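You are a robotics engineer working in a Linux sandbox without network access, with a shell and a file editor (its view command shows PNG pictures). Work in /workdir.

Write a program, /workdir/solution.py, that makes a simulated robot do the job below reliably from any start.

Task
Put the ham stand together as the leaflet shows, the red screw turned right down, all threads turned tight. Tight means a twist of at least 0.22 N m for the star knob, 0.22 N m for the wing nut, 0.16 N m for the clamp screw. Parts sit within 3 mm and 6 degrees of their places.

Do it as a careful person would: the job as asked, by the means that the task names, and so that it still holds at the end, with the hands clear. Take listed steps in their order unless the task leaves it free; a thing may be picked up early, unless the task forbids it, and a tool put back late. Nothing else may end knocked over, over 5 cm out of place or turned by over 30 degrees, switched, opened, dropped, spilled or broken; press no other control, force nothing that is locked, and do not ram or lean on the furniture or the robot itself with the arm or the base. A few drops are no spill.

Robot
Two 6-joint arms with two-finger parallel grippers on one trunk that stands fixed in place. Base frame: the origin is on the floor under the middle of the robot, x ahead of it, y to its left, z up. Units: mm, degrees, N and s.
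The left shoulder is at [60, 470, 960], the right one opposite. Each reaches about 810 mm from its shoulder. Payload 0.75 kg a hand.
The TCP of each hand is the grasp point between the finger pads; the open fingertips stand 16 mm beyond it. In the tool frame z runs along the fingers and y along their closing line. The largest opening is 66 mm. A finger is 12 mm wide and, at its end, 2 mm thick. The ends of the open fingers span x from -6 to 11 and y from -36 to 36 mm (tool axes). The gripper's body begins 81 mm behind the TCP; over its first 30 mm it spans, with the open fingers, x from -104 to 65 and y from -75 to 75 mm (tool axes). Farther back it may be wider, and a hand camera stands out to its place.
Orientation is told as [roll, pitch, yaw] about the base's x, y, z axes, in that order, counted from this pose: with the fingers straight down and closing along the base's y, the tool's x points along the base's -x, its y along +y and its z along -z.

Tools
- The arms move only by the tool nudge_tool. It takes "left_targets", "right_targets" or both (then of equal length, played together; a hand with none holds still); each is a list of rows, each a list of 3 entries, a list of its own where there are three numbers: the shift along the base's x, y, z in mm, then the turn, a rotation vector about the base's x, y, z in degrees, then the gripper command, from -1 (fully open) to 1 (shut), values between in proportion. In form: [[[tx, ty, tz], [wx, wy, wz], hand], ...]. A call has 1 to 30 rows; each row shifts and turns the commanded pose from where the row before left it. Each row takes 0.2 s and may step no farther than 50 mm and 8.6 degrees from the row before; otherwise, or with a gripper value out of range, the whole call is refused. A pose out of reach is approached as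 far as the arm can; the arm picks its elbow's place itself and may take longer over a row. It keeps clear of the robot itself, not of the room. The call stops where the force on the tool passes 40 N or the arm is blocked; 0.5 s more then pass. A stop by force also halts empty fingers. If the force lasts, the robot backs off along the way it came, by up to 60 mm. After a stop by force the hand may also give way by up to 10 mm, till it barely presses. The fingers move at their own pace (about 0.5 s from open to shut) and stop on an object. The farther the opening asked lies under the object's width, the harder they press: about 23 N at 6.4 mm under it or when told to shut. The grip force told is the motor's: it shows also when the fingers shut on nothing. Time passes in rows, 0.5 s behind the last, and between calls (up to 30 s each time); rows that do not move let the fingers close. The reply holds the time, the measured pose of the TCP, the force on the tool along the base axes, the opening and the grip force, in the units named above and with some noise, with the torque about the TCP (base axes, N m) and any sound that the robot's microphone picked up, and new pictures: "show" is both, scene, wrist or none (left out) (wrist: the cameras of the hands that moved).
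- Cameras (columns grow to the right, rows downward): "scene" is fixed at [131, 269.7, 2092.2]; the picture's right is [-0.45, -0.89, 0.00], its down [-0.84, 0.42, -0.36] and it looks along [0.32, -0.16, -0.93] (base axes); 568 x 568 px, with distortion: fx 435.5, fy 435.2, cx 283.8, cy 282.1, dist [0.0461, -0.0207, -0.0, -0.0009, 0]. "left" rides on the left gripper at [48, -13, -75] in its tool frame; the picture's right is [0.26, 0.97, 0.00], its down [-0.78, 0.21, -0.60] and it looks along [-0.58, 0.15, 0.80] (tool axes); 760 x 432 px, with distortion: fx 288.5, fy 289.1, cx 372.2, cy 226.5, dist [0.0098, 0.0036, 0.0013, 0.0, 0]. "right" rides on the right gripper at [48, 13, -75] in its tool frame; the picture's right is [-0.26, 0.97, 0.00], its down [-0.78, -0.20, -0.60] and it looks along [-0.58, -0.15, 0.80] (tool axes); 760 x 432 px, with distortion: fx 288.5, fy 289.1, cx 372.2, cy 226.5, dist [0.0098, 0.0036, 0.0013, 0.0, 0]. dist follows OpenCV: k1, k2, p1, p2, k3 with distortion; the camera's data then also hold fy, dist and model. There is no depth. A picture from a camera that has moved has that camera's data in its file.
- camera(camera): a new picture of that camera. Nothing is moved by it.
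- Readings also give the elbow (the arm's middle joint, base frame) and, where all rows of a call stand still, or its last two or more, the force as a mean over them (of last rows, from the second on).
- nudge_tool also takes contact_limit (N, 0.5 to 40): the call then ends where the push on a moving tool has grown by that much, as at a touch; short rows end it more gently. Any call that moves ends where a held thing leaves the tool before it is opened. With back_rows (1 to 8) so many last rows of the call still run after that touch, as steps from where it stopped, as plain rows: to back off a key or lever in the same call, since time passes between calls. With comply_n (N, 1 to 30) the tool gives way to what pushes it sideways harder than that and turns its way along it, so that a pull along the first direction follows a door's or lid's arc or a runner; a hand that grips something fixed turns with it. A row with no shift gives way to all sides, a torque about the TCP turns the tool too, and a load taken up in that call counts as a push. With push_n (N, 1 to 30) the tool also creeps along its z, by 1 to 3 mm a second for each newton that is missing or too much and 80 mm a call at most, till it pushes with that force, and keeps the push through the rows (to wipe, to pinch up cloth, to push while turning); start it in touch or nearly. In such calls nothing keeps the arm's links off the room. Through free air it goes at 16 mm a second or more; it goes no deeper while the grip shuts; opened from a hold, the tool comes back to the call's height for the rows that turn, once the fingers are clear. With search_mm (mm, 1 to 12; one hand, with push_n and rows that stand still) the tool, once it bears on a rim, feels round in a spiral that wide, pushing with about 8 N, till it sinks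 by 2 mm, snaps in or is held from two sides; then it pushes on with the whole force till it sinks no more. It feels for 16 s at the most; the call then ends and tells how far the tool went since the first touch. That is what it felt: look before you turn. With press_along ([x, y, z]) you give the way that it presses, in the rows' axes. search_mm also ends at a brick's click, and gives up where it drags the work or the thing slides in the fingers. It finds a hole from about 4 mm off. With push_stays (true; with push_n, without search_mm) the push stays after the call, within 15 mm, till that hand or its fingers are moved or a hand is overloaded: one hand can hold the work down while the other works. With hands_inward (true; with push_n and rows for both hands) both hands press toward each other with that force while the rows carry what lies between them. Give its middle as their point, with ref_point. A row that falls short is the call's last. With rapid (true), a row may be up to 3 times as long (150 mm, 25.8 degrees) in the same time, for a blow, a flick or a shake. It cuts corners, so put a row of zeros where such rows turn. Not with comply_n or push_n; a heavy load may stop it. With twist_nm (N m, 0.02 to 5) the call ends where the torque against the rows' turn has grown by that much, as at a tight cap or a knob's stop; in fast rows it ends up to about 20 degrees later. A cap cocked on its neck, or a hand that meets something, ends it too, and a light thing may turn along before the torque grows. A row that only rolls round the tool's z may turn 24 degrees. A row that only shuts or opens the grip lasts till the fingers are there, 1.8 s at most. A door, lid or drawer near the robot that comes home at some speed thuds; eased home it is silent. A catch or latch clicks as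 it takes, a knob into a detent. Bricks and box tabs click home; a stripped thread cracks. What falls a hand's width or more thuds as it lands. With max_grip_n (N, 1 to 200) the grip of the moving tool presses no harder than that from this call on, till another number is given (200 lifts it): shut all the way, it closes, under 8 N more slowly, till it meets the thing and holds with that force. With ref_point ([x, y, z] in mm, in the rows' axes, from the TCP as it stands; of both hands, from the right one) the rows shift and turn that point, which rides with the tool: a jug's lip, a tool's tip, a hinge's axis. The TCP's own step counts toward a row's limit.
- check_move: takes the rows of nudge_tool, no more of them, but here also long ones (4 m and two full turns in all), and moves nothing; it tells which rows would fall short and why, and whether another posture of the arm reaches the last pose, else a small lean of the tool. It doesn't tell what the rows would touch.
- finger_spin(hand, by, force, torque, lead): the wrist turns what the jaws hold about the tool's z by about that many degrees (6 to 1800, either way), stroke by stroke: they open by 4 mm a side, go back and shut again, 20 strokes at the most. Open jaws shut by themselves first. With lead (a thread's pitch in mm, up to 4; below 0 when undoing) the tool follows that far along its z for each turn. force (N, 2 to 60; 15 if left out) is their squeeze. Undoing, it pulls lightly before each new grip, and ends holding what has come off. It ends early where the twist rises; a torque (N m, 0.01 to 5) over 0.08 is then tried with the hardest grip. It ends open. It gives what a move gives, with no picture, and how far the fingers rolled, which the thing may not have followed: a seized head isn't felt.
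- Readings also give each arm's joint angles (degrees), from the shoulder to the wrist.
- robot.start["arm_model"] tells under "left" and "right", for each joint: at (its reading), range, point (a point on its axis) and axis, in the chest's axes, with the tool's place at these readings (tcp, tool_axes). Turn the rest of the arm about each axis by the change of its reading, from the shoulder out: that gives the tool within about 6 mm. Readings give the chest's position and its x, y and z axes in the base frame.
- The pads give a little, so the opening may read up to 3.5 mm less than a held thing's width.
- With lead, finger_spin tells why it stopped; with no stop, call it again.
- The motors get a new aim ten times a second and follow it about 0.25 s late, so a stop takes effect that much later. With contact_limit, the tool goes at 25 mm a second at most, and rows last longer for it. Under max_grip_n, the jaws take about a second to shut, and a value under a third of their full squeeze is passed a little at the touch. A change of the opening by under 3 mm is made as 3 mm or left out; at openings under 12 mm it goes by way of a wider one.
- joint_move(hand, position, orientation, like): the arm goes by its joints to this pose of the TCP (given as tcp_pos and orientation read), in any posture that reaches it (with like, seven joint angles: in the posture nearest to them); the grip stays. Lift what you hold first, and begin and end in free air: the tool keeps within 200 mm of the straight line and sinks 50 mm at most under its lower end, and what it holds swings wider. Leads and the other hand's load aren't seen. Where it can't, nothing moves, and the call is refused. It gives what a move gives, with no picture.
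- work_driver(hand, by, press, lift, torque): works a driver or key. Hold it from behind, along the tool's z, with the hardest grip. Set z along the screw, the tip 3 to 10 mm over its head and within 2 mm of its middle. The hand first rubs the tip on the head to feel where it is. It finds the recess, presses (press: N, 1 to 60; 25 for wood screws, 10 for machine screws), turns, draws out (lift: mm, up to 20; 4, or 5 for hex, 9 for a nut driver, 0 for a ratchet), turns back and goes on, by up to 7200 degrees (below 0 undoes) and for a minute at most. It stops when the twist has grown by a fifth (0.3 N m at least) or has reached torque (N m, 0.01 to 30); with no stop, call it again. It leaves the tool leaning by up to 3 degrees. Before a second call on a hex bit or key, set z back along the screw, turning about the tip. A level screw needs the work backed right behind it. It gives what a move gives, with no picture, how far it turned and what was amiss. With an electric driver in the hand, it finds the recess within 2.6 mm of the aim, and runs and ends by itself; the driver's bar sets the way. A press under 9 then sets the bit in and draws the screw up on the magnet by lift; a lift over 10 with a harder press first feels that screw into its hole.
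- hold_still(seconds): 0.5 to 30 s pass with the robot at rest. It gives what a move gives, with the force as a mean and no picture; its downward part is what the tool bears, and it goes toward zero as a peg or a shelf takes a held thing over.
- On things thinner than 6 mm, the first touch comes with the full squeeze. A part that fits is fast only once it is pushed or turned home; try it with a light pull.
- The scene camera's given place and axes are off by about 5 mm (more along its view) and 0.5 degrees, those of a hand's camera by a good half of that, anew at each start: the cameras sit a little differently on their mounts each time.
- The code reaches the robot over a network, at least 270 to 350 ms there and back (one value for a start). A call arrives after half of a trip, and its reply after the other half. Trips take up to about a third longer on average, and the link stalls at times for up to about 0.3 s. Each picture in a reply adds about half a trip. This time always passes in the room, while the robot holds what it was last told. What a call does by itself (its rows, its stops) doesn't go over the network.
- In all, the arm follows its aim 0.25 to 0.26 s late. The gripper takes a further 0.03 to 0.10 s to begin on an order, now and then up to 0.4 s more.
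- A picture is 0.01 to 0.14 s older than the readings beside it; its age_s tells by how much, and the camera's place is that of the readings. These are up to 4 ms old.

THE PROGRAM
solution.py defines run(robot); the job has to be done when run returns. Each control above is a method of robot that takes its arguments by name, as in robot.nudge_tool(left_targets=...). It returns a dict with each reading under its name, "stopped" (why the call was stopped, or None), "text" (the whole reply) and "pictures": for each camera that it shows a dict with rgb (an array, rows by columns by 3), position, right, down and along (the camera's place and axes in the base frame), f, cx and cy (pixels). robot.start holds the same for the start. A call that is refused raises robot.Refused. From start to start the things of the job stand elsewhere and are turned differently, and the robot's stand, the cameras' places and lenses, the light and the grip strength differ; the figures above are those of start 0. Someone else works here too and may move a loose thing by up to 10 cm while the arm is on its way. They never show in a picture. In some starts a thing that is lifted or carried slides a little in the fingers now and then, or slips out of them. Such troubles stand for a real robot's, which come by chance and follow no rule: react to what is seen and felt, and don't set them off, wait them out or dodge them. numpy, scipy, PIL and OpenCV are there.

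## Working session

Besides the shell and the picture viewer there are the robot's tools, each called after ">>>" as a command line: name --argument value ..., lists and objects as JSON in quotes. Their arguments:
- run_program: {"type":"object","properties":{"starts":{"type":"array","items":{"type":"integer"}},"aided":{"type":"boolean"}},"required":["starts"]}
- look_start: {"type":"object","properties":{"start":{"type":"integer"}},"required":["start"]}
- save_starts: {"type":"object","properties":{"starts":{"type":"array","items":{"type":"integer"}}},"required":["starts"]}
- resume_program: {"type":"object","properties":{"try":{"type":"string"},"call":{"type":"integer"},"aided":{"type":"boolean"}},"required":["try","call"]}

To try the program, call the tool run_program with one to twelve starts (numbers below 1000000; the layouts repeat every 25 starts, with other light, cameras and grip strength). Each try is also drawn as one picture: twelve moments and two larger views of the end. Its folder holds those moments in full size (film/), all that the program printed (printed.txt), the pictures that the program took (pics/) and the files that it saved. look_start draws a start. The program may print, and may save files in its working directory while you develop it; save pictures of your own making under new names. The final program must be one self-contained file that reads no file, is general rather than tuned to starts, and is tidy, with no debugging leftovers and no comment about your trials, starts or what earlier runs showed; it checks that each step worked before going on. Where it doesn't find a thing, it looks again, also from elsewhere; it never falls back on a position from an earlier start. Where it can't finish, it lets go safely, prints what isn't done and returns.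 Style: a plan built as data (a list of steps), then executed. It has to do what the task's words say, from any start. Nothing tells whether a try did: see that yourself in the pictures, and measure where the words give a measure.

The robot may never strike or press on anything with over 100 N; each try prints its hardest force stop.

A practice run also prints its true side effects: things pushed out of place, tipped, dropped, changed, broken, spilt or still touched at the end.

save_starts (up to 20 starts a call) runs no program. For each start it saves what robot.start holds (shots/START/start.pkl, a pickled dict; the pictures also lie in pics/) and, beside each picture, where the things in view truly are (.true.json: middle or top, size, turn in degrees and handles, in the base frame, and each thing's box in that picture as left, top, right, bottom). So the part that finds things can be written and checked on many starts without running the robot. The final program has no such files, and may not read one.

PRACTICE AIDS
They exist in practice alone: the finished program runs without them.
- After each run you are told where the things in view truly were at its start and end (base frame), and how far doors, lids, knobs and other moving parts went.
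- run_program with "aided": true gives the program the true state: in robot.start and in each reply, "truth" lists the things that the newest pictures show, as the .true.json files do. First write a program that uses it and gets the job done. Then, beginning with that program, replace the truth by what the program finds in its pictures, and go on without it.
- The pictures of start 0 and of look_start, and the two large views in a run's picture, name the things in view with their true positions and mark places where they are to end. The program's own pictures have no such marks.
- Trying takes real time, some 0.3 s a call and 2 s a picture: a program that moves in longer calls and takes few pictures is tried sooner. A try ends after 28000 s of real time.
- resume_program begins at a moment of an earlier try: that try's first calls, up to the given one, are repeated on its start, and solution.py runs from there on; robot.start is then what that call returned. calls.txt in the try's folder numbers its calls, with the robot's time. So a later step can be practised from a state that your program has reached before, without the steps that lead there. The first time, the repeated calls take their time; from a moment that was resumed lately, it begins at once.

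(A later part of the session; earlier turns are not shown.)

```bash
cd /workdir; cat src/00*.py src/10*.py src/20*.py
```

```text
import base64
import copy
import io
import itertools
import lzma
from contextlib import contextmanager, suppress
from dataclasses import dataclass, field
from functools import cache, cached_property

import cv2
import numpy as np
from scipy.linalg import block_diag
from scipy.spatial import ConvexHull
from scipy.spatial.transform import Rotation
from scipy.special import expit, softmax

# ---------------------------------------------------------------------------------------------
# Geometry. Poses are 4 x 4 matrices; lengths are mm. The world frame lies on the counter under
# the middle of the stand's board, x across the board away from the robot, y along it, z up.
# ---------------------------------------------------------------------------------------------
EX, EY, EZ = np.eye(3)
norm = np.linalg.norm


def unit(v):
    return v / np.maximum(norm(v, axis=-1, keepdims=True), 1e-12)


def turn(vector):
    """The rotation matrix of a rotation vector in degrees."""
    return cv2.Rodrigues(np.radians(np.asarray(vector, float)))[0]


def turn_vector(rotation):
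    return np.degrees(Rotation.from_matrix(rotation[..., :3, :3]).as_rotvec())


def pose(position=(0, 0, 0), rotation=np.eye(3)):
    matrix = np.eye(4)
    matrix[:3, :3], matrix[:3, 3] = rotation, position
    return matrix


def spun(axis, degrees):
    return pose(rotation=turn(np.asarray(axis, float) * degrees))


def inverse(matrix):
    return pose(-matrix[:3, :3].T @ matrix[:3, 3], matrix[:3, :3].T)


def apply(matrix, points):
    return np.asarray(points, float) @ matrix[:3, :3].T + matrix[:3, 3]


def shifted(matrix, offset):
    moved = matrix.copy()
    moved[..., :3, 3] += offset
    return moved


def backed(tool, distance):
    """A tool drawn back along its fingers."""
    return shifted(tool, -distance * tool[..., :3, 2])


def about(point, vector):
    """The motion that turns the world about a point by a rotation vector."""
    rotation = turn(vector)
    return pose(point - rotation @ point, rotation)


def blend(first, second, share):
    rotation = turn(share * turn_vector(second[:3, :3] @ first[:3, :3].T)) @ first[:3, :3]
    return pose(first[:3, 3] + share * (second[:3, 3] - first[:3, 3]), rotation)


def angle(a, b):
    return np.degrees(np.arccos(np.clip(np.sum(unit(a) * unit(b), axis=-1), -1, 1)))


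def swing(a, b):
    """The shortest rotation vector that takes direction a to direction b."""
    axis = np.cross(a, b)
    if norm(axis) < 1e-9:
        axis = np.cross(a, EX if abs(a[0]) < 0.9 else EY)
    return unit(axis) * angle(a, b)


def heading(direction):
    return np.degrees(np.arctan2(direction[1], direction[0]))


def wrap(degrees, period=360):
    return (degrees + period / 2) % period - period / 2


def box(xs, ys, zs):
    return np.array(list(itertools.product(xs, ys, zs)), float)


def lathe(profile, at=(0, 0), sides=28):
    """A convex body of revolution from (radius, height) pairs."""
    a = np.arange(sides) * 2 * np.pi / sides
    grow = 2 / (1 + np.cos(np.pi / sides))
    return np.concatenate([np.c_[at[0] + grow * r * np.cos(a), at[1] + grow * r * np.sin(a), np.full(sides, z)]
                           for r, z in profile])


def plate(outline, half):
    """A convex outline in the x-z plane, extruded to both sides along y."""
    return np.array([(x, y, z) for x, z in outline for y in (-half, half)], float)


def prism(outline, low, high):
    return np.array([(x, y, z) for x, y in outline for z in (low, high)], float)


def rounded(half_x, half_y, radius):
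    a = np.radians(np.arange(0, 91, 22.5))
    return [(sx * (half_x - radius + radius * np.cos(t)), sy * (half_y - radius + radius * np.sin(t)))
            for sx in (-1, 1) for sy in (-1, 1) for t in a]


def copies(piece, count):
    return [apply(spun(EZ, 360 * k / count), piece) for k in range(count)]


def star(tip, valley, low, high):
    """A six-lobed grip."""
    edge = [(0, tip), (6, tip - 0.12 * (tip - valley)), (14, tip - 0.5 * (tip - valley)), (30, valley)]
    lobe = [(r * np.cos(np.radians(a)), s * r * np.sin(np.radians(a))) for a, r in edge for s in (-1, 1)]
    return copies(prism(lobe + [(0, 0)], low, high), 6)


def bore(x, radius, z, up, y=0.0):
    """The mouth of a round hole: its rim and the way it faces."""
    return lathe([(radius, z)], (x, y)), up * EZ


def through(xs, radius, height):
    return [bore(x, radius, z, up) for x in xs for z, up in ((0, -1), (height, 1))]


def planes_of(piece):
    planes = ConvexHull(piece).equations
    return planes[np.unique(planes.round(5), axis=0, return_index=True)[1]]


def edges_of(piece, spacing):
    """Short stretches of a convex piece's edges: the middle, the stretch and the two faces' planes of each."""
    hull, rows = ConvexHull(piece), []
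    for face, k in itertools.product(range(len(hull.simplices)), range(3)):
        other = hull.neighbors[face, k]
        if other > face and hull.equations[face, :3] @ hull.equations[other, :3] < 0.99999:
            rows += [np.r_[row, hull.equations[face], hull.equations[other]]
                     for row in stretches(*piece[np.delete(hull.simplices[face], k)], spacing)]
    return np.array(rows)


def stretches(start, stop, spacing):
    count = int(norm(stop - start) / spacing) + 1
    return [np.r_[start + (stop - start) * (k + 0.5) / count, (stop - start) / count] for k in range(count)]


def skin(pieces, spacing):
    """Points that cover the surfaces of convex pieces, their corners among them."""
    points = [np.vstack(pieces)]
    for piece in pieces:
        for a, b, c in piece[ConvexHull(piece).simplices]:
            steps = int(2 * max(norm(b - a), norm(c - a), norm(c - b)) / spacing) + 1
            u, v = np.mgrid[:steps + 1, :steps + 1].reshape(2, -1) / steps
            points.append((a + np.outer(u, b - a) + np.outer(v, c - a))[u + v < 1.0001])
    points = np.vstack(points)
    return points[np.unique(np.floor(points / spacing), axis=0, return_index=True)[1]]


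def carry(poses, points):
    """Points as each of many poses places them."""
    return np.swapaxes(poses[..., :3, :3] @ points.T + poses[..., :3, 3:], -1, -2)


def cross_matrix(vectors):
    return -np.cross(vectors[..., None, :], np.eye(3))


# ---------------------------------------------------------------------------------------------
# The kit. A part's frame has its origin in the middle of its underside and z up as it is built in.
# ---------------------------------------------------------------------------------------------
@dataclass
class Shape:
    """A union of convex pieces."""
    pieces: list
    mouths: list = field(default_factory=list)
    symmetry: int = 1       # turns about z that leave it the same; 0 for a round thing
    flips: bool = False     # whether it is the same upside down
    hollow: tuple = (0, 0)  # half the size of a cavity that is open at the top

    def __post_init__(self):
        self.corners = np.vstack(self.pieces)
        self.planes = [planes_of(piece) for piece in self.pieces]
        self.low, self.high = self.corners.min(0), self.corners.max(0)
        self.middle = (self.low + self.high) / 2
        self.radius = norm(self.corners - self.middle, axis=1).max()

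    @cached_property
    def bulk(self):
        """The middle of its volume."""
        return np.average([piece.mean(0) for piece in self.pieces], axis=0,
                          weights=[ConvexHull(piece).volume for piece in self.pieces])

    @cached_property
    def skin(self):
        points = skin(self.pieces, 4.0)
        return points[(abs(points[:, :2]) >= self.hollow).any(1) | (points[:, 2] < 2)]

    @cached_property
    def edges(self):
        return np.vstack([edges_of(piece, 1.5 + self.radius / 40) for piece in self.pieces])

    @cached_property
    def rims(self):
        """Short stretches of the mouths' rims: the middle, the stretch, the way out of the hole and the way it faces."""
        rows = [np.r_[row, unit(row[:3] - rim.mean(0)), facing] for rim, facing in self.mouths
                for a, b in zip(rim, np.roll(rim, -1, 0)) for row in stretches(a, b, 2.5)]
        return np.reshape(rows, (-1, 12))

    def hit(self, origin, rays):
        """How far along each ray from one point the shape is met."""
        nearest = np.full(len(rays), np.inf)
        for planes in self.planes:
            slope = rays @ planes[:, :3].T
            reach = -(planes[:, :3] @ origin + planes[:, 3]) / np.where(abs(slope) < 1e-9, 1e-9, slope)
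            enter, leave = np.where(slope < -1e-9, reach, 0).max(1), np.where(slope >= -1e-9, reach, np.inf).min(1)
            nearest = np.where(enter < leave, np.minimum(nearest, enter), nearest)
        return nearest

    def distance(self, points):
        """How far points lie outside the shape (below zero: inside), at least."""
        return np.min([(points @ p[:, :3].T + p[:, 3]).max(-1) for p in self.planes], axis=0)


def square_mouth(half_x, half_y, z, y=0.0):
    return np.array([(1, 1, 0), (-1, 1, 0), (-1, -1, 0), (1, -1, 0)]) * (half_x, half_y, 0) + (0.0, y, z), EZ


WING = [(6, 1), (11.4, 1.7), (18.3, 8.5), (20, 15), (18, 19), (13, 19.6), (7.2, 10)]
PARTS = {
    'ring': Shape([lathe([(19, 0), (19, 10)])], through([0], 4.6, 10), 0, True),
    'column': Shape([lathe([(15, 0), (15, 12), (12, 14.5)]),
                     lathe([(12, 14.5), (13.6, 22), (15, 30), (14.4, 40), (12.9, 52), (12.5, 65)]),
                     lathe([(12.5, 65), (15, 68), (15, 80)])], through([0], 4.6, 80), 0),
    'sleeve': Shape([lathe([(9, 0), (9, 30)])], through([0], 4.6, 30), 0, True),
    'yoke': Shape(copies(plate([(64, 0), (64, 28), (32, 28), (9, 11), (9, 0)], 13), 2)
                  + [box((-9, 9), (-13, 13), (0, 11))], through([-48, 48], 4.8, 28), 2),
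    'bar': Shape([box((-64, 64), (-13, 13), (0, 12))],
                 through([-48, 48], 4.8, 12) + through([0], 4.3, 12), 2, True),
    'knob': Shape([lathe([(9, 0), (9, 16.3)])] + star(17, 13.2, 16.3, 27), [bore(0, 4.3, 0, -1)], 6),
    'screw': Shape([lathe([(3.1, 0), (3.9, 0.8), (3.9, 24.5)]), lathe([(8, 24.5), (8, 32.8)])]
                   + star(15, 11.2, 32.8, 43.1), [], 6),
    'foot': Shape([box((-60, 60), (-22, 22), (0, 8)), box((-12, 12), (-12, 12), (8, 28))],
                  through([-44, 44], 4.8, 8) + [square_mouth(6.5, 6.5, 28)], 2),
    'nut': Shape([lathe([(8, 0), (8, 10)])] + copies(plate(WING, 1.4), 2), through([0], 4.2, 10), 2),
    'cradle': Shape([box((-6, 6), (-6, 6), (0, 30))]
                    + copies(plate([(0, 29), (8, 29), (50, 51.5), (48.3, 55.5), (0, 33)], 19), 2), [], 2),
    'dish': Shape([np.vstack([prism(rounded(55, 28, 7), 4, 18), prism(rounded(52, 25, 6), 0, 0)])], [], 2, hollow=(52.5, 25.5)),
    'pin': Shape([lathe([(5, 0), (6, 1), (6, 59), (5, 60)])], [], 0, True),
}

# The ways a part may be found lying, as the direction in its frame that points up.
UP, DOWN, SIDE = (0, 0, 1), (0, 0, -1), (0, 1, 0)
LIES = {'ring': [UP, SIDE], 'column': [UP, DOWN, SIDE], 'sleeve': [UP, SIDE], 'yoke': [UP, DOWN, SIDE],
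        'bar': [UP, SIDE], 'knob': [UP, DOWN, SIDE], 'screw': [UP, DOWN, SIDE, (1, 1, 0)], 'foot': [UP, DOWN, SIDE, (1, 0, -4)],
        'nut': [UP, DOWN, SIDE, (1, 1.7, 0), (-1, 1.7, 0)], 'cradle': [UP, DOWN, SIDE, (-1.1, 0, 1)],
        'dish': [UP], 'pin': [UP, SIDE]}


def attitudes(kind, ups, step):
    """The distinct rotations, so many degrees apart, in which one of these directions of a part points up."""
    found, symmetry = [], PARTS[kind].symmetry
    for up in unit(np.array(ups, float)):
        period = 360 if abs(up[2]) < 1 else 360 / symmetry if symmetry else step
        found += [turn(yaw * EZ) @ turn(swing(up, EZ)) for yaw in np.arange(0, period, step)]
    return found


MAT_TOP, DECK = 8.0, 33.0
ROD_Y, ROD_X, ROD_TOP = 155.0, 48.0, 205.5
STUD_Y, STUD_X, STUD_TOP = -145.0, 44.0, 53.0
PIN_Y, PIN_X = -62.0, 55.0
RECESS_Y = 34.8
BOARD = Shape([box((-75, 75), (-200, 200), (MAT_TOP, DECK))],
              [bore(x, 6.6, DECK, 1, PIN_Y) for x in (-PIN_X, PIN_X)] + [square_mouth(29, 56, DECK, RECESS_Y)])
RODS, STUDS = ([lathe([(4, DECK), (4, top - 0.8), (3.2, top)], (side * x, y), 20) for side in (-1, 1)]
               for x, y, top in ((ROD_X, ROD_Y, ROD_TOP), (STUD_X, STUD_Y, STUD_TOP)))
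POSTS = Shape(RODS + STUDS)
LEAFLET = Shape([plate([(-96.5, 0), (-95.5, 0), (53, 260), (52, 260)], 210)])     # its printed face
LEAFLET_STAND = plate([(-98, 0), (98, 0), (52, 266)], 212)

# One finger of a shut gripper, and the rest of the hand, in the tool's frame.
FINGER = [np.vstack([box((-2, 8.5), (0, 2), (16,)), box((-24, 21), (5, 27), (-45,))]),
          np.vstack([plate([(15 + 14 * np.cos(a), -53 + 14 * np.sin(a)) for a in np.radians(range(-30, 111, 20))], 10)
                     + (0, 15.5, 0), box((-35, 17), (6, 25), (-74,)), box((-30,), (5, 27), (-45,))])]
HAND_BODY = [box((-30, 22), (-75, 75), (-108, -76)), box((22, 65), (-24, 24), (-108, -73)),
             box((-125, -57), (-21, 21), (-145, -90)), box((-57, 12), (-21, 21), (-140, -108)),
             lathe([(36, -137), (36, -215)], sides=12)]


def fingers(opening):
    return [(piece + (0, opening / 2, 0)) * (1, side, 1) for side in (-1, 1) for piece in FINGER]
```

```bash
cd /workdir; cat src/55*.py src/60*.py
```

```text
# ---------------------------------------------------------------------------------------------
# Finding things in pictures and fitting their outlines.
# ---------------------------------------------------------------------------------------------
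def outline(shape, placement, view, blockers=()):
    """What a view should show of a shape's silhouette and rims: points, pixels, normals, lengths and which are rims."""
    eye = apply(inverse(placement), view.pose[:3, 3])
    edges, rims = shape.edges, shape.rims
    edges = edges[(edges[:, 6:9] @ eye + edges[:, 9] > 0) != (edges[:, 10:13] @ eye + edges[:, 13] > 0)]
    rims = rims[np.sum(unit(eye - rims[:, :3]) * rims[:, 9:], 1) > 0.35]
    points, stretch = np.vstack([edges[:, :3], rims[:, :3]]), np.vstack([edges[:, 3:6], rims[:, 3:6]])
    is_rim = np.arange(len(points)) >= len(edges)
    out = unit(np.cross(points - eye, stretch))
    out *= np.sign(np.sum(out * np.vstack([edges[:, 6:9] + edges[:, 10:13], rims[:, 6:9]]), 1))[:, None]
    distance = norm(points - eye, axis=1)
    own = shape.hit(eye, unit(points + out * (distance * ~is_rim / view.focus[0])[:, None] - eye))
    points, ahead, beside = (apply(placement, points + step) for step in (0, stretch, out))
    shown = np.where(is_rim, own > distance - 1, own == np.inf) & view.shows(points)
    for other, place in blockers:
        back = inverse(place)
        origin, rays = apply(back, view.pose[:3, 3]), unit(points - view.pose[:3, 3]) @ back[:3, :3].T
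        near = shown & (norm(other.middle - origin) ** 2 - (rays @ (other.middle - origin)) ** 2 < other.radius ** 2)
        if near.any():
            shown[near] = other.hit(origin, rays[near]) > distance[near] - 2
    pixels, ahead, beside = view.project(np.array([points, ahead, beside])[:, shown])
    normals = unit((ahead - pixels)[:, ::-1] * (1, -1))
    normals *= np.sign(np.sum(normals * (beside - pixels), 1))[:, None]
    return points[shown], pixels, normals, norm(ahead - pixels, axis=1), is_rim[shown]


def misfits(model, placement, views, reach, blockers, sharp=False):
    """For each bit of outline: its point, the way out, how far out its border lies (mm), its trust, length and blur."""
    rows = [np.zeros((0, 10))]
    for view, (label, shape) in itertools.product(views, model.items()):
        others = [(other, placement) for other in model.values() if other is not shape]
        points, pixels, normals, length, is_rim = outline(shape, placement, view, [*blockers, *others])
        if len(points):
            local = view.local(points)
            pixel = local[:, 2] / view.focus[0]
            offset, trust = (view.edge if sharp else view.border)(label, pixels, normals, is_rim, np.maximum(reach / pixel, 2.5))
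            out = np.c_[normals, -np.sum(normals * local[:, :2], 1) / local[:, 2]] @ view.pose[:3, :3].T
            rows.append(np.c_[points, out, offset * pixel, trust, length * pixel, np.hypot(0.2, 0.5 * pixel)])
    return np.vstack(rows)


def sinkings(shape, placement):
    """Rows like those of misfits for the corners of a shape that lie under the ground."""
    corners = apply(placement, shape.corners)
    depth = ground().height(corners[:, None] + box((-3, 3), (-3, 3), (0,))).min(1) - corners[:, 2]
    under = depth > 0.2
    return np.array([np.r_[corner, EZ, min(down, 2), 1, 60 / under.sum(), 0.4]
                     for corner, down in zip(corners[under], depth[under])]).reshape(-1, 10)


@dataclass
class Fit:
    pose: np.ndarray
    share: float        # how much of the outline lies on a border in the pictures
    length: float       # mm of outline in sight
    overlap: float = 0  # how far the silhouette and the patch with its label are the same

    @property
    def score(self):
        return (self.share + 2 * self.overlap) / 3


def refine(model, placement, views, spread, reaches=(8, 4, 2, 1.2, 1.2), blockers=(), axes=np.eye(3), grounded=False, sharp=False):
    """Moves a model (shapes by label) onto the pictures; spread is how far it may shift and turn along the axes."""
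    start, shape = placement, next(iter(model.values()))
    prior = block_diag(axes, axes) @ np.diag(np.asarray(spread, float) ** -2) @ block_diag(axes, axes).T
    for reach in reaches:
        seen, centre = misfits(model, placement, views, reach, blockers, sharp), apply(placement, shape.middle)
        rows = np.vstack([seen, sinkings(shape, placement)]) if grounded else seen
        slope = np.c_[rows[:, 3:6], np.radians(np.cross(rows[:, :3] - centre, rows[:, 3:6]))]
        offset, trust, length, blur = rows[:, 6:].T
        gone = np.r_[centre - apply(start, shape.middle), turn_vector(placement[:3, :3] @ start[:3, :3].T)]
        step = np.zeros(6)
        for tolerance in (1.5, 0.7, 0.4, 0.3):
            scale = np.maximum(tolerance * reach, 1.5 * blur)
            weight = trust * length / 10 / blur ** 2 / (1 + ((offset - slope @ step) / scale) ** 2)
            step = np.linalg.solve(slope.T @ (slope * weight[:, None]) + prior, slope.T @ (weight * offset) - prior @ gone)
        placement = shifted(about(centre, step[3:]) @ placement, step[:3])
    fitting, worth = (row[:len(seen)] for row in (trust / (1 + ((offset - slope @ step) / (2.5 * blur)) ** 4), length / blur))
    return Fit(placement, fitting @ worth / (worth.sum() + 1e-9), length[:len(seen)].sum())


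def coverage(kind, placements, view, centre, blockers):
    """For poses of a part about a point: the areas in a view where it is and shows, is and fails to show, and shows besides."""
    shape, eye = PARTS[kind], view.pose[:3, 3]
    across = np.linalg.svd((centre - eye)[None])[2][1:]
    grid = centre + 1.3 * shape.radius * np.moveaxis(np.mgrid[-1:1:36j, -1:1:36j], 0, -1).reshape(-1, 2) @ across
    grid = grid[view.shows(grid) & (norm(grid - centre, axis=1) < 1.3 * shape.radius)]
    if not len(grid):
        return np.zeros((len(placements), 3))

    def depths(other, place):
        return other.hit(apply(inverse(place), eye), unit(grid - eye) @ place[:3, :3])

    own, *bare = (view.chance(label, view.project(grid)[None])[0] for label in (kind, 'nothing', 'board', 'leaflet'))
    hidden = np.min([depths(*blocker) for blocker in blockers] + [np.full(len(grid), 1e6)], axis=0)
    claimed = np.any([depths(other, place) < np.inf for other, place in blockers if other is shape], axis=0)
    covers = np.array([depths(shape, placement) < hidden + 2 for placement in placements])
    return np.c_[covers @ own, covers @ (0.4 * (1 - own) + 0.6 * sum(bare)), ~covers @ (own * ~claimed)]


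def judge(kind, fits, views, blockers, centre=None):
    """Some fits of one part, the best first."""
    centre = apply(fits[0].pose, PARTS[kind].middle) if centre is None else centre
    areas = sum(coverage(kind, [fit.pose for fit in fits], view, centre, blockers) for view in views)
    for fit, area in zip(fits, areas):
        fit.overlap = area[0] / (area.sum() + 5)
    return sorted(fits, key=lambda fit: -fit.score)


def presence(kind, placement, view, blockers):
    """How much of what a view should show of a part has its label; 1 if it should show next to nothing."""
    there, missing, _ = coverage(kind, [placement], view, apply(placement, PARTS[kind].middle), blockers)[0]
    return there / (there + missing) if there + missing > 12 else 1.0


def hulls(views):
    """For each kind of part the points over the counter that the views see as such, with their votes."""
    grid = np.hstack([np.mgrid[-140:290:5, -720:720:5, 3:90:6].reshape(3, -1),
                      np.mgrid[-80:80:5, -200:200:5, 93:230:6].reshape(3, -1)]).T.astype(np.float32)
    votes, sights = np.zeros((len(grid), len(PARTS)), np.float32), np.zeros(len(grid), np.uint8)
    for view in views:
        local = view.local(grid)
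        cells = np.nonzero((local[:, 2] > 20) & (norm(local, axis=1) < 750) & (abs(local[:, 0]) < 1.5 * local[:, 2]))[0]
        pixels = view.pixels(local[cells])
        clear = view.is_clear(pixels)
        cells, (column, row) = cells[clear], (pixels[clear] / 2).astype(int).T
        bare = sum(view.labels[label] / np.float32(255) for label in ('nothing', 'board', 'leaflet'))
        evidence = np.dstack([view.labels[kind] / np.float32(255) - 0.4 * bare - 0.05 for kind in PARTS])
        votes[cells] += evidence[row, column] * np.minimum(350 / local[cells, 2:], 1.5)
        sights[cells] += 1
    votes[sights < 2] = 0
    return {kind: (grid[own > 0.2], own[own > 0.2]) for kind, own in zip(PARTS, votes.T)}


def best_views(views, point, count):
    """The nearest views that show a point, from as many sides as may be."""
    views, chosen = [view for view in views if view.shows(point + box((-8, 8), (-8, 8), (0,))).sum() > 1], []
    while views and len(chosen) < count:
        def worth(view):
            sight = point - view.pose[:3, 3]
            return min([angle(sight, point - other.pose[:3, 3]) for other in chosen] + [35]) / norm(sight) ** 2
        chosen.append(max(views, key=worth))
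        views.remove(chosen[-1])
    return chosen


def identify(kind, centre, views, blockers):
    """The pose of a part whose bulk lies about a point, whichever way up it is."""
    shape, model, loose = PARTS[kind], {kind: PARTS[kind]}, (15, 15, 15, 25, 25, 25)
    views = best_views(views, centre, 6)
    if not views:
        return Fit(pose(centre), 0, 0)
    guesses = [pose(centre - rotation @ shape.bulk, rotation) for rotation in attitudes(kind, LIES[kind], 30)]
    guesses = [shifted(guess, -min(ground().clearance(guess[None], shape.corners)[0], 0) * EZ) for guess in guesses]
    fits = [refine(model, guess, views[:3], loose, (12, 8, 5, 3), blockers, grounded=True) for guess in guesses]
    fits = [refine(model, fit.pose, views, loose, (5, 3, 2, 1.2, 1.2), blockers, grounded=True)
            for fit in judge(kind, fits, views, blockers, centre)[:5]]
    return judge(kind, fits, views, blockers)[0]


def likeliest(shape, points, votes):
    """The middle of the strongest cluster of votes."""
    centre = max(points[np.argsort(-votes)[:200]], key=lambda point: votes ** 2 @ (norm(points - point, axis=1) < 12))
    for reach in (1.5, 1.2, 1.0):
        near = norm(points - centre, axis=1) < reach * shape.radius
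        centre = np.average(points[near], axis=0, weights=votes[near] ** 3 + 1e-9)
    return centre


def find_leaflet(views):
    """The pose of the leaflet's stand behind the board."""
    views = sorted(views, key=lambda view: -view.labels['leaflet'].sum(dtype=int))[:8]
    fits = [refine({'leaflet': LEAFLET}, pose((260, y, 0)), views, (40, 60, 0.1, 0.01, 0.01, 10), (50, 30, 16, 8, 4))
            for y in (-190, -120)]
    return max(fits, key=lambda fit: fit.share).pose


# ---------------------------------------------------------------------------------------------
# Ways through the room, and places to look from.
# ---------------------------------------------------------------------------------------------
def between(start, stop):
    count = int(max(norm((forward(stop) - forward(start))[:3, 3]) / 8, norm(stop - start) / 3)) + 2
    return np.linspace(start, stop, count)


def route(arm, relief, goal, points, leniency=0):
    """Postures that lead from the arm's to the goal, with room for the hand and these points (tool frame)."""
    ends = np.array([arm.joints, goal])
    end_room, tools = relief.room_for(arm, ends, points), arm.place(ends)

    def lifted(tool, lift, back=0.0):
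        wrist = backed(tool, HAND)[:3, 3] - arm.base[:3, 3]
        farthest = np.sqrt(max(max(norm(wrist), EASY_REACH) ** 2 - (wrist[2] + lift) ** 2, 0))
        inward = -unit(wrist * (1, 1, 0)) * max(back, norm(wrist[:2]) - farthest)
        return np.clip(arm.solve(shifted(tool, lift * EZ + inward)), JOINT_LOW, JOINT_HIGH)

    def ways_out(tool):
        upward = [(30, 0), (70, 0), (120, 0), (120, 50), (180, 0), (180, 80), (250, 40), (250, 130)]
        rearward = [(40, 0), (40, 50), (90, 20), (70, 110)]
        return [lifted(tool, *step) for step in upward] + [lifted(backed(tool, back), lift) for back, lift in rearward]

    @cache
    def passable(start, stop, care):
        path = between(stops[start], stops[stop])
        away = norm(arm.place(path)[:, None, :3, 3] - tools[:, :3, 3], axis=-1)
        wanted = np.minimum((np.minimum(end_room - 1.2, 0.6 * care * end_room) + 0.1 * care * away).min(1), 14 * care)
        return start == stop or np.all(relief.room_for(arm, path, points) >= wanted - leniency)

    middle = arm.place(ends.mean(0))
    detours = [lifted(middle, max(height - middle[2, 3], 0), back) for height, back in ((180, 0), (270, 30), (320, 120), (320, 220))]
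    exits, entries = ([end, *ways_out(tool)] for end, tool in zip(ends, tools))
    stops, count = np.array(exits + entries + detours), len(exits)
    options = [[0, a, *via, b, count] for a in range(count) for b in range(count, 2 * count)
               for via in [[]] + [[k] for k in range(2 * count, len(stops))]]
    options.sort(key=lambda option: norm(np.diff(stops[option], axis=0) * (2, 2, 2, 1, 1, 1), axis=1).sum())
    for care, option in itertools.product((1.0, 0.6, 0.3), options):
        legs = [(a, b) for a, b in zip(option, option[1:]) if a != b]
        if all(passable(*leg, care) for leg in [legs[0], legs[-1], *legs[1:-1]]):
            return [stops[stop] for _, stop in legs]
    raise NoWay(f'the {arm.side} arm finds no free way')


def lookouts(arm, relief, target, distances):
    """Postures in which the hand's camera has a clear sight of a point: joint angles, camera poses and room."""
    bearing, tilt, distance, row = np.array(list(itertools.product(
        np.arange(-180, 180, 15), (-15, 0, 15, 30, 45, 60), distances, (-0.5, -0.25, 0.0)))).T
    rotation, mount = aim(bearing, tilt), arm.mount
    sight = rotation @ mount[:3, :3] @ unit(np.c_[0 * row, row, 1 + 0 * row])[..., None]
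    tools = np.tile(np.eye(4), (len(row), 1, 1))
    tools[:, :3, :3], tools[:, :3, 3] = rotation, target - sight[..., 0] * distance[:, None] - rotation @ mount[:3, 3]
    joints = arm.solve(tools)
    joints = joints[(leeway(joints) > 2) & (joints[:, 2] > 32) & (sight[:, 2, 0] < -0.25)]
    eyes = (arm.place(joints) @ mount)[:, :3, 3]
    line = eyes[:, None] + (target - eyes)[:, None] * np.linspace(0, 0.8, 30)[:, None]
    joints = joints[(line[..., 2] > relief.height(line)).all(1)]
    room = relief.room_for(arm, joints, finger_skin(WIDEST))
    return joints[room > 11], arm.place(joints[room > 11]) @ mount, room[room > 11]
```

```bash
cd /workdir; cat src/70*.py
```

```text
# ---------------------------------------------------------------------------------------------
# What is known of the workplace, and the looks that find it out.
# ---------------------------------------------------------------------------------------------
KIT = {'foot': 1, 'nut': 2, 'cradle': 1, 'dish': 1, 'pin': 2, 'ring': 2, 'column': 2, 'yoke': 1, 'sleeve': 2, 'bar': 1,
       'knob': 2, 'screw': 1}
STAND = {'board': BOARD, 'post': POSTS}
UNSURVEYED = ([box((-130, 232), (200, 600), (0, 100)), box((-130, 232), (-660, -50), (0, 85)),
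               plate([(125, 0), (390, 0), (300, 270)], 290) - 160 * EY]
              + [lathe([(14, 0), (14, ROD_TOP + 10)], (x, ROD_Y)) for x in (-ROD_X, ROD_X)])
# The left arm's survey: the spot looked at, the bearing from the arm's own and the tilt; the right one's is mirrored.
SURVEY = [(120, 560, 0, 10), (-40, 520, 35, -10), (-20, 380, -30, -10), (130, 400, 20, 20), (110, 250, -35, 25),
          (-30, 250, 25, 0), (40, 150, 10, 25), (0, 60, -15, 20), (30, -20, 15, 40), (-20, 130, -40, 30),
          (60, 330, -60, 15), (60, 450, 55, 25)]
GOOD_FIT, SURE_FIT = 0.5, 0.75
USUAL_SIDE = {kind: -400 if kind in ('foot', 'nut', 'cradle', 'dish', 'pin', 'screw') else 400 for kind in KIT}


@dataclass(eq=False)
class Part:
    kind: str
    pose: np.ndarray
    seated: bool = False

    @property
    def shape(self):
        return PARTS[self.kind]

    @property
    def centre(self):
        return apply(self.pose, self.shape.middle)


def board_centre(views, around, reach):
    """Where the views together show most of a board's top."""
    grid = np.moveaxis(np.mgrid[-reach - 80:reach + 80:3, -reach - 210:reach + 210:3, DECK:DECK + 1][..., 0], 0, -1) + around
    evidence = sum(view.shows(grid) * (view.chance('board', view.project(grid)) - 0.4) for view in views)
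    score = cv2.blur(evidence, (133, 50), borderType=cv2.BORDER_CONSTANT)
    if score.max() < 0.15:
        raise Trouble('the board is not in sight')
    return grid[np.unravel_index(score.argmax(), score.shape)] - DECK * EZ


def settled(kind, placement):
    """A part's pose without the slight tilt that a fit gives to what in truth lies flat."""
    shape, up = PARTS[kind], placement[2, :3]
    lies = [EZ, -EZ] + ([EY, -EY] if shape.symmetry else [unit(up * (1, 1, 0) + 1e-9)])
    nearest = min(lies, key=lambda lie: angle(lie, up))
    if np.radians(angle(nearest, up)) * shape.radius > 0.9:
        return placement
    return about(apply(placement, shape.middle), swing(placement[:3, :3] @ nearest, EZ)) @ placement


class Bench:
    def __init__(self, robot):
        self.arms = [Arm(robot, side) for side in SHOULDERS]
        self.parts, self.board, self.scenery, self.busy = [], np.eye(4), UNSURVEYED, None
        self.shunned, self.looked_after, self.last_seen = [], [], {}

    def room(self, *without, besides=()):
        parts = [apply(part.pose, piece) for part in self.parts if part not in without for piece in part.shape.pieces]
        return Room([*self.scenery, *besides, *parts, *(apply(self.board, piece) for piece in POSTS.pieces)], self.shunned)

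    def blockers(self, near, without=None):
        """What may hide something at this point."""
        return ([(part.shape, part.pose) for part in self.parts if part is not without and norm(part.centre - near) < 220]
                + [(FURNITURE, np.eye(4))] + [(shape, self.board) for shape in STAND.values() if without is not None])

    def go(self, arm, goal, room, load=np.zeros((0, 3)), opening=None):
        """Takes an arm to a posture, the other one having made way; empty fingers narrow before that, or widen after it."""
        if self.busy not in (None, arm):
            self.park()
        self.busy, opening = arm, arm.width if opening is None else opening
        if opening < arm.width:
            arm.grip(opening)
        arm.travel(route(arm, room.whole, goal, np.vstack([finger_skin(arm.opening), load])))
        if opening > arm.width:
            arm.grip(opening)

    def park(self):
        """Takes the arm that is at work out of the way, by a tighter way than usual if it seems to be boxed in."""
        if self.busy:
            arm, relief = self.busy, self.room().whole
            try:
                stops = route(arm, relief, arm.parked, finger_skin(arm.opening))
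            except NoWay:
                stops = route(arm, relief, arm.parked, finger_skin(arm.opening), leniency=6)
            arm.travel(stops)
            self.busy = None

    def find_board(self):
        """Lifts both hands well over the counter and looks for the board from there."""
        views = []
        for arm in self.arms:
            arm.travel([np.clip(arm.solve(shifted(arm.tool, 50 * EZ)), JOINT_LOW, JOINT_HIGH), arm.parked])
        for arm in self.arms:
            for bearing in (10, 35, 60):
                arm.travel([backward(pose([290, 0, 235], aim(0, 15))) - arm.hand * bearing * np.eye(6)[0]])
                views.append(arm.look())
            arm.travel([arm.parked])
        centre = board_centre(views, np.array([480, 80, COUNTER]), 300)
        for arm in self.arms:
            rebase(arm, [], pose(-centre))

    def sweep(self, arm, lower=0):
        """Views of all that lies on an arm's side of the counter."""
        room, views = self.room(), []
        for x, y, bearing, tilt in SURVEY:
            target = np.array([x, arm.hand * y, 0.0])
            for more in range(0, 60, 5):
                rotation = aim(heading(target - arm.base[:3, 3]) + arm.hand * bearing, tilt + more)
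                sight = rotation @ arm.mount[:3, :3] @ unit(np.array([0, -0.42, 1]))
                eye = target + sight / sight[2] * ((275 if y > 330 else 330) - lower - 1.5 * more)
                joints = arm.solve(pose(eye - rotation @ arm.mount[:3, 3], rotation))
                if leeway(joints) > 0 and room.whole.room_for(arm, joints[None], finger_skin(WIDEST))[0] > 13:
                    with suppress(NoWay):
                        self.go(arm, joints, room, opening=WIDEST)
                        views.append(arm.look())
                    break
        return views

    def survey(self):
        """Calibrates both arms on the board and finds the leaflet and the parts."""
        self.find_board()
        views = []
        for arm in self.arms:
            own = self.sweep(arm)
            level(arm, own, calibrate(arm, own))
            fit = refine(STAND, pose(board_centre(own, np.zeros(3), 60)), own, (9, 9, 0.3, 0.03, 0.03, 2), (10, 6, 3, 2, 1.2, 1.2))
            if fit.share < 0.4:
                raise Trouble('the board is not where it seemed to be')
            rebase(arm, own, inverse(fit.pose))
            views += own
        self.scenery = [apply(find_leaflet(views), LEAFLET_STAND)]
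        self.spot(KIT, views)
        for kind in filter(self.missing, KIT):
            self.search(kind)

    def missing(self, kind):
        return KIT[kind] - sum(part.kind == kind for part in self.parts)

    def spot(self, kinds, views):
        """Adds the missing parts of these kinds that the views show, and looks more closely where they leave doubt."""
        found, barred = hulls(views), Relief(self.scenery + CLUTTER)
        for closely, kind in itertools.product((False, True), sorted(kinds, key=lambda kind: -PARTS[kind].radius)):
            shape, (points, votes) = PARTS[kind], found[kind]
            votes = votes * (points[:, 2] > barred.height(points))
            for _ in range(4):
                known = [part for part in self.parts if part.kind == kind]
                for part in known:
                    votes = votes * (shape.distance(apply(inverse(part.pose), points)) > 9)
                if not self.missing(kind) or votes.sum() < 2:
                    break
                centre = likeliest(shape, points, votes)
                close = self.looks_at(centre, (170, 220), 3) if closely else []
                fit = identify(kind, centre, views + close, self.blockers(centre, kind))
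                part = Part(kind, settled(kind, fit.pose))
                is_new = all(norm(part.centre - other.centre) > 8 for other in known)
                is_borne = self.room().whole.clearance(part.pose[None], shape.skin)[0] < 10 and part.centre[2] > barred.height(part.centre)
                if fit.score > (0.45 if closely else 0.53) and is_new and is_borne:
                    self.parts.append(part)
                else:
                    votes = votes * (norm(points - centre, axis=1) > 1.3 * shape.radius)

    def look_at(self, arm, target, distances, unlike, room):
        """A view of a point, from well aside of some other places; None if the arm has no such outlook."""
        joints, cameras, space = lookouts(arm, room.whole, target, distances)
        sights = target - cameras[:, :3, 3]
        apart = np.min([angle(sights, target - eye) for eye in unlike] + [np.full(len(joints), 50)], axis=0)
        way = norm((joints - arm.joints) * (1, 1, 1, 0.5, 0.5, 0.5), axis=1)
        for k in np.argsort(way / 8 - apart + norm(sights, axis=1) / 6 - space + 5 * strain(joints))[:3]:
            with suppress(NoWay):
                self.go(arm, joints[k], room, opening=WIDEST)
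                return arm.look()

    def looks_at(self, target, distances, count, arm=None, unlike=()):
        arm = arm or min(self.arms, key=lambda arm: norm(arm.base[:3, 3] - target))
        room, views = self.room(), []
        for _ in range(count):
            view = self.look_at(arm, target, distances, [*unlike, *(view.pose[:3, 3] for view in views)], room)
            views += [view] if view else []
        return views

    def locate(self, part, views):
        """Fits a loose part anew about where it is thought to be, whichever way up it lies there."""
        if not views:
            raise Lost('there is no place to look at the part from')
        kind, blockers = part.kind, self.blockers(part.centre, part)
        guesses = [part.pose] + [part.pose @ about(part.shape.middle, 180 * EX)] * (kind == 'column')
        fits = [refine({kind: part.shape}, guess, views, (5, 5, 3, 8, 8, 12), (6, 3, 2, 1.2, 1.2), blockers, grounded=True)
                for guess in guesses]
        fit = judge(kind, fits, views, blockers)[0]
        if fit.score < SURE_FIT:
            other = identify(kind, apply(fit.pose, part.shape.bulk), views, blockers)
            fit = other if other.score > fit.score + 0.03 else fit
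        if fit.score < GOOD_FIT or presence(kind, fit.pose, views[-1], blockers) < 0.4:
            raise Lost('the part is not where it was')
        part.pose = settled(kind, nearest_twin(kind, fit.pose, part.pose))

    def forget(self, part):
        self.parts.remove(part)
        self.last_seen[part.kind] = part.centre

    def catch_up(self, part, views):
        """Looks after the loose neighbours of a part that the views miss in their places."""
        for other in self.parts:
            if other not in (part, *self.looked_after) and not other.seated and norm(other.centre - part.centre) < 200:
                shares = [presence(other.kind, other.pose, view, self.blockers(other.centre, other)) for view in views]
                if min(shares) < 0.1 and not any(0.4 < share < 1 for share in shares):
                    self.looked_after.append(other)
                    try:
                        self.locate(other, self.looks_at(other.centre, (150, 210), 2))
                    except Lost:
                        self.forget(other)
                        self.search(other.kind)
                    raise Trouble(f'a {other.kind} beside it seems to have been moved')

    def search(self, kind):
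        """Looks for missing parts of a kind: first round where one was last seen, then all over the counter."""
        near = self.last_seen.pop(kind, None)
        side = USUAL_SIDE[kind] if near is None else near[1]
        if near is not None:
            self.spot([kind], self.looks_at(near * (1, 1, 0) + 15 * EZ, (260, 320), 4))
        for lower, arm in itertools.product((50, 90), sorted(self.arms, key=lambda arm: abs(arm.base[1, 3] - side))):
            if self.missing(kind):
                self.spot([kind], self.sweep(arm, lower))
```

```bash
cd /workdir; sed -n 1,330p src/80*.py
```

```text
# ---------------------------------------------------------------------------------------------
# A part in the hand.
# ---------------------------------------------------------------------------------------------
PADS = np.array([(PAD_MIDDLE, side * 12, FINGERTIP - 7) for side in (-1, 1)])
SIGHT_AXES = turn(-28 * EY)         # in the tool's frame: across the camera's sight of the pads, between them, along it
SPIRAL = np.array([0.17 * a * np.array([np.cos(a), np.sin(a), 0]) for a in 3.3 * np.sqrt(np.arange(1, 49))])
CIRCLE = np.array([(np.cos(a), np.sin(a), 0) for a in np.radians(range(0, 360, 60))])


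@dataclass
class Held:
    part: Part
    arm: Arm
    pinch: Pinch
    holds: list             # the ways in which it may be held: the tool in the part's frame
    misses: list = field(default_factory=list)      # the holds under which it has failed to go into its seat

    def __post_init__(self):
        self.hold, self.opening = self.holds[0], self.arm.opening

    @property
    def pose(self):
        return self.arm.tool @ inverse(self.hold)

    @property
    def load(self):
        return apply(inverse(self.hold), self.part.shape.skin)

    @property
    def has_width(self):
        """Whether the fingers stand as far apart as the pinch should leave them."""
        return max(self.pinch.width - 6.5, 0.7) < self.arm.opening < self.pinch.width + 5.5

    @property
    def has_shifted(self):
        """Whether the fingers have felt a change since the last look."""
        return abs(self.arm.opening - self.opening) > 1.5

    @property
    def can_be_seated(self):
        lines = twins(self.part.kind)[:, :3, :3] @ unit(np.array(self.pinch.line, float))
        square = abs(lines @ self.hold[:3, 1]).max() > np.cos(np.radians(20 if self.part.shape.symmetry == 6 else 10))
        return square and self.has_width and len(self.misses) < 3

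    def slid(self, first, second):
        """How much sliding and pivoting lies between two holds, in mm."""
        motion = inverse(first) @ second
        return norm(apply(motion, PADS.mean(0)) - PADS.mean(0)) + norm(turn_vector(motion)) / 3

    def check(self):
        """Fits the part between the fingers; a slide is believed only if the picture clearly speaks for it."""
        arm, part, kind = self.arm, self.part, self.part.kind
        if self.has_shifted:
            arm.grip(0)
        view, tool, part.pose = arm.look(self.pinch.width), arm.tool, self.pose
        doubt = 0.3 if self.has_shifted else 1

        def fitted(hold, spread, reaches, sharp=True):
            return refine({kind: part.shape}, tool @ inverse(hold), [view], spread, reaches, axes=tool[:3, :3] @ SIGHT_AXES, sharp=sharp)

        def best_of(holds):
            fits = [fitted(hold, (0.7, 0.3, 0.3, 0.7, 1.2, 0.7), (1.8, 1.2, 0.9)) for hold in holds]
            judge(kind, fits, [view], (), part.centre)
            worths = [0.7 * fit.share + 0.3 * fit.overlap - 0.08 * sum(self.slid(hold, miss) < 2.5 for miss in self.misses)
                      - doubt * min(0.1 * (slid > 0.1) + 0.007 * slid + 0.02 * age
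                                    for age, slid in enumerate(self.slid(hold, old) for old in self.holds))
                      for fit, hold in zip(fits, holds)]
            return max(zip(worths, fits, holds), key=lambda option: option[0])

        worth, fit, hold = best_of(self.holds)
        if worth < 0.8:
            down = unit(-tool[2, :3] * (1, 0, 1))
            slides = [self.hold @ pose(-shift) for shift in (0 * down, 4 * EX, -4 * EX, 5 * down, 11 * down, 19 * down, -8 * down, -20 * down)]
            slides += [self.hold @ about(PADS.mean(0), side * degrees * EY) for degrees in (8, 18, 32, 55) for side in (-1, 1)]
            slides = [inverse(fitted(slide, (4, 0.5, 2, 1.5, 8, 1.5), reaches, sharp).pose) @ tool
                      for slide in slides for reaches, sharp in (((4, 2.5, 1.5), True), ((8, 5, 3, 2), False))]
            worth, fit, hold = best_of(self.holds + slides)
        if arm.opening < 0.7 and (self.pinch.width > 4 or fit.score < GOOD_FIT):
            raise Lost('the part has slipped out of the fingers')
        self.holds = [hold] + [other for other in self.holds if other is not hold]
        part.pose, self.hold, self.opening = fit.pose, inverse(fit.pose) @ tool, arm.opening
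        return view

    def enter(self, step, seat):
        """Feels the part onto its post or into its hole; tells whether it went in."""
        arm, shape, entry = self.arm, self.part.shape, shifted(seat, step.depth * EZ)
        underside = shape.high[2] * (seat[2, 2] < 0)
        noses = apply(inverse(self.hold), [(x, 0, underside) for x in {-step.spread, step.spread}])
        over, goals = shifted(entry, 3.5 * EZ) @ self.hold, apply(entry @ self.hold, noses)
        needed = min(3.5, 0.6 * step.depth)

        def sunk():
            return np.min(goals[:, 2] - apply(arm.tool, noses)[:, 2])

        def rub(offsets):
            arm.follow([pressed + arm.fix(touch, noses, goals + offset, LEVEL) - touch for offset in offsets], free=False)

        arm.slide(over, 6)
        if arm.trim(over, noses, LEVEL, 0.45) > 5 or sunk() < -12:
            return False
        pressed = arm.solve(shifted(arm.tool, -(7 - sunk()) * EZ))
        arm.follow(np.linspace(arm.joints, pressed, 7)[1:], free=False)
        touch = arm.joints
        for offsets in np.split(np.vstack([np.zeros((4, 3)), SPIRAL]), 13):
            if sunk() < needed:
                rub(offsets)
        if step.shallow:
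            pressed = arm.solve(shifted(arm.place(pressed), -3 * EZ))
            rub([*3 * CIRCLE, *3 * CIRCLE, np.zeros(3)])
        return sunk() >= needed

    def lower(self, step, drop):
        """Wiggles the part that has just gone in down to where it is let go; tells whether it got there."""
        arm, start, top, goal, stalls = self.arm, self.arm.tool, self.pose[2, 3], drop.pose[2, 3] + drop.fall, 0
        while self.pose[2, 3] > goal + 3 and stalls < 4 and abs(arm.opening - self.opening) < 3:
            heights = np.linspace(self.pose[2, 3], max(self.pose[2, 3] - 11, goal - 2), 7)
            path = arm.solve(np.array([shifted(start, (height - top) * EZ) for height in heights]))
            arm.follow([*(arm.nudged(joints, PADS, (1.5 + stalls) * way) for joints, way in zip(path[1:], CIRCLE)), path[-1]], free=False)
            stalls = (stalls + 1) * (self.pose[2, 3] > heights[2])
        if not drop.fall and self.pose[2, 3] < goal + 5:
            arm.slide(shifted(start, (goal - 3 - top) * EZ), 4, free=False)
        self.check()
        return self.pose[2, 3] < goal + min(5, 0.6 * step.depth)

    def insert(self, step, drop):
        """Puts the part onto its post or into its hole; tells whether it may be let go."""
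        try:
            return self.enter(step, drop.pose) and self.lower(step, drop)
        except Stopped:
            self.check()
            return False

    def touch_down(self, drop):
        tool = shifted(drop.pose, drop.fall * EZ) @ self.hold
        self.arm.slide(shifted(tool, 5 * EZ), 8)
        self.arm.slide(shifted(tool, -3.5 * EZ * (drop.fall == 0)), 3, free=False)


# ---------------------------------------------------------------------------------------------
# Turning a threaded part tight.
# ---------------------------------------------------------------------------------------------
PITCH = 1.25
GRIPS = {'nut': (12, 0, 26), 'knob': (21.5, 8.5, 45), 'screw': (40.5, 7, 35)}    # the grip's height, its depth and the jaws' opening
SWING, STEP = 7.5, 3.75     # degrees a row, at speed and when feeling for the twist
TWIST_DOUBT = 0.13          # N m that the joints' friction may add to a reading


def crossings(costs, swerves, longest):
    """The cheapest ways of growing length along a ring of rows, with these costs for a change of column: their costs and cells."""
    totals = [costs]
    for _ in range(longest):
        totals.append(costs + np.roll((totals[-1][:, None] + swerves).min(-1), 1, 0))
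        cells = [np.unravel_index(totals[-1].argmin(), costs.shape)]
        for total in totals[-2::-1]:
            row, column = cells[-1]
            cells.append((row - 1, (total[row - 1] + swerves[column]).argmin()))
        yield totals[-1].min(), np.transpose(cells)


class Thread:
    """A part on its thread. A leaning hand swings round the axis in strokes: clockwise shut, and back open."""
    leans = box(range(-60, 61, 4), (0,), (0,))[:, :2]   # how the hand may tilt about the jaws' line, and how that line may slant
    steady_elbow = 42   # with the elbow stretched further, the arm wanders
    stage = 4           # the height at which it may be changed to another way of turning
    lift = 0            # how far the hand draws back between strokes
    first = 0           # where on its swing the hand begins the next stroke
    slack = 70          # how far the hand may swing before a tight part stops it
    watch_every = 4     # strokes

    def __init__(self, bench, step):
        self.bench, self.step, self.part, self.home = bench, step, step.part, shifted(bench.seat(step), -step.travel * EZ)
        self.height, self.yaw = self.part.pose[2, 3] - self.home[2, 3], heading(self.part.pose[:3, 0])
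        self.opening, self.arm, self.holds = GRIPS[step.kind][2], None, None
        self.lowest, self.at = 0, 0

    def placed(self, height, bearing=0):
        return pose(self.home[:3, 3] + height * EZ, turn(bearing * EZ))

    def level(self, height):
        """The frame of the holds while the part stands so high."""
        return self.placed(height)

    @property
    def tools(self):
        return self.level(self.height) @ self.holds

    def depths(self, rotations):
        """How far the fingertips reach past the grip."""
        return np.full(rotations.shape[:-2], GRIPS[self.part.kind][1])

    def holds_at(self, bearings, leans):
        rotations = hinge(2, bearings) @ hinge(0, leans[..., 1]) @ aim(0, leans[..., 0])
        holds = np.tile(np.eye(4), rotations.shape[:-2] + (1, 1))
        holds[..., :3, :3], holds[..., :3, 3] = rotations, GRIPS[self.part.kind][0] * EZ - PAD_MIDDLE * rotations[..., 0]
        return backed(holds, FINGERTIP - self.depths(rotations)[..., None])

    def room(self):
        return self.bench.room(self.part)

    def crowding(self, tools):
        """The cost of what the shut fingers come close to."""
        return 0

    def span_cost(self, span):
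        return 600 / span + (55 / span) ** 6 if span <= 180 else np.inf

    def options(self):
        """Ways to swing round the part till it is as low as planned: their cost, the arm and the holds."""
        room, holds = self.room(), self.holds_at(np.arange(0, 360, SWING)[:, None], self.leans)
        low, high = (self.level(height) @ holds.reshape(-1, 4, 4) for height in (self.lowest, self.height))
        changes = abs(self.leans[:, None] - self.leans)
        swerves = np.where(changes.max(-1) > 5, np.inf, changes.sum(-1) / 40)
        awkward = np.sum((self.leans / (150, 22)) ** 2, -1) + (self.leans[:, 1] / 23) ** 6
        for arm in self.bench.arms:
            risks = room.risk_along(arm, [low, high, backed(high, max(self.lift, 25))], self.opening)
            costs, some = (risks / 6) ** 2 + (np.maximum(self.steady_elbow - arm.solve(low)[:, 2], 0) / 9) ** 2, np.isfinite(risks)
            costs[some] += self.crowding(low[some])
            for cost, (rows, columns) in crossings(costs.reshape(holds.shape[:2]) + awkward, swerves, 26):
                leans = cv2.blur(self.leans[columns], (1, 3), borderType=cv2.BORDER_REPLICATE)
                yield cost + self.span_cost(SWING * (len(rows) - 1)), arm, self.holds_at(SWING * rows, leans)

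    def plan(self):
        """Chooses how to turn it: all the way down, or only part of the way if that leaves more room."""
        for self.lowest in (0, self.stage) if self.height > 1.5 * self.stage else (0,):
            cost, self.arm, self.holds = min(self.options(), key=lambda option: option[0])
            if cost < 11:
                return
        if cost == np.inf:
            raise Trouble('there is no room to turn it')

    def watch(self, view):
        """Fits how far the part has turned and sunk."""
        part, blockers = self.part, self.bench.blockers(self.part.centre, self.part)
        fits = [refine({part.kind: part.shape}, part.pose @ spun(EZ, yaw), [view], (0.4, 0.4, 2, 0.3, 0.3, 15), (4, 2, 1.2, 0.8), blockers)
                for yaw in np.arange(0, 360 / part.shape.symmetry, 30)]
        judge(part.kind, fits, [view], blockers)
        fit = max(fits, key=lambda fit: fit.score + 0.03 * (fit is fits[0]))
        if fit.score < GOOD_FIT:
            raise Trouble('it is not to be seen on its thread')
        self.height, self.yaw = max((self.height + fit.pose[2, 3] - self.home[2, 3]) / 2, 0), heading(fit.pose[:3, 0])
        part.pose = self.placed(self.height, self.yaw)

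    def swing_back(self, is_down):
        """Opens the hand and takes it to where the next stroke begins."""
        way = np.linspace(self.at, self.first, abs(self.first - self.at) + 1).astype(int)
        rising = [backed(self.tools[self.at], back) for back in np.arange(11, self.lift * is_down, 11)]
        self.arm.width, self.at = self.opening, self.first
        self.arm.follow(self.arm.solve(np.array([*rising, *backed(self.tools[way], self.lift)])), wait=True)

    def close_in(self):
        """Brings the open fingers round the part; tells whether they got there."""
        return self.arm.trim(self.tools[self.at], PADS, LEVEL, 1.1) < 4

    @property
    def turned(self):
        """How far the hand has swung since the stroke began."""
        return 90 + wrap(heading(self.tools[self.at, :3, 1]) - heading(self.arm.tool[:3, 1]) - 90)

    @property
    def twist(self):
        return self.arm.torque[2]

    def path(self):
        """The postures of the next stroke, in which the hand sinks with the thread."""
        tools = self.tools[self.at:]
        return self.arm.solve(shifted(tools, -np.outer(np.minimum(np.arange(len(tools)) * SWING * PITCH / 360, self.height), EZ)))

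    def rush(self, path):
        """Swings at speed; tells whether nothing hindered that."""
        try:
            self.arm.follow(path[1:], free=False, wait=True, twist_nm=1.25 * self.step.twist)
        except Stopped as stop:
            if stop.is_twist or stop.is_slip:
                return False
            raise
        return True

    def lean_on(self, path):
        """Swings on step by step; tells the hardest twist that the part has stood."""
        arm, hardest = self.arm, 0
        steps = np.linspace(path[:-1], path[1:], round(SWING / STEP) + 1, axis=1)[:, 1:].reshape(-1, 6)
        arm.grip(0)
        opening = arm.opening
        try:
            for joints in steps[max(round(self.turned / STEP), 0):][:round(self.slack / STEP)]:
                arm.follow([joints], free=False)
                hardest = max(hardest, self.twist)
                if hardest > self.step.twist + 2 * TWIST_DOUBT or arm.opening < opening - 5:
                    break
        except Stopped as stop:
            if not stop.is_slip:
                raise
        return max(hardest, self.twist)

    def stroke(self, gently):
        """One swing; tells whether the part has stood the whole twist."""
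        path, self.arm.width = self.path(), 0
        if not gently and self.rush(path) and self.twist < self.step.twist + TWIST_DOUBT:
            return False
        return self.lean_on(path) > self.step.twist + TWIST_DOUBT

    def work(self):
        """Strokes as far down as planned; tells whether the part has stood the twist twice running."""
        stood = 0
        for count in range(1, int(2.5 * 360 * (self.height + 3) / PITCH / SWING / len(self.holds)) + 6):
            is_in = self.close_in()
            if is_in:
                stood, turned = (stood + 1) * (self.stroke(stood > 0) and self.height < 2.5), self.turned
                self.yaw, self.height = self.yaw - turned, max(self.height - PITCH * turned / 360, 0)
                self.part.pose = self.placed(self.height, self.yaw)
                self.at = int(np.clip(self.at + round(turned / SWING), 0, len(self.holds) - 1))
            self.swing_back(True)
            if stood == 2 or self.height < self.lowest:
                return stood == 2
            if count % self.watch_every == 0 or stood or not is_in:
                self.watch(self.arm.look())
        raise Trouble('it does not come tight')

    def tighten(self):
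        tight = False
        while not tight:
            self.plan()
            self.at = self.first
            start = backed(self.tools[self.at], self.lift)
            self.bench.go(self.arm, self.arm.solve(backed(start, max(25 - self.lift, 0))), self.bench.room(), opening=self.opening)
            try:
                self.arm.slide(start, 8)
                tight = self.work()
```

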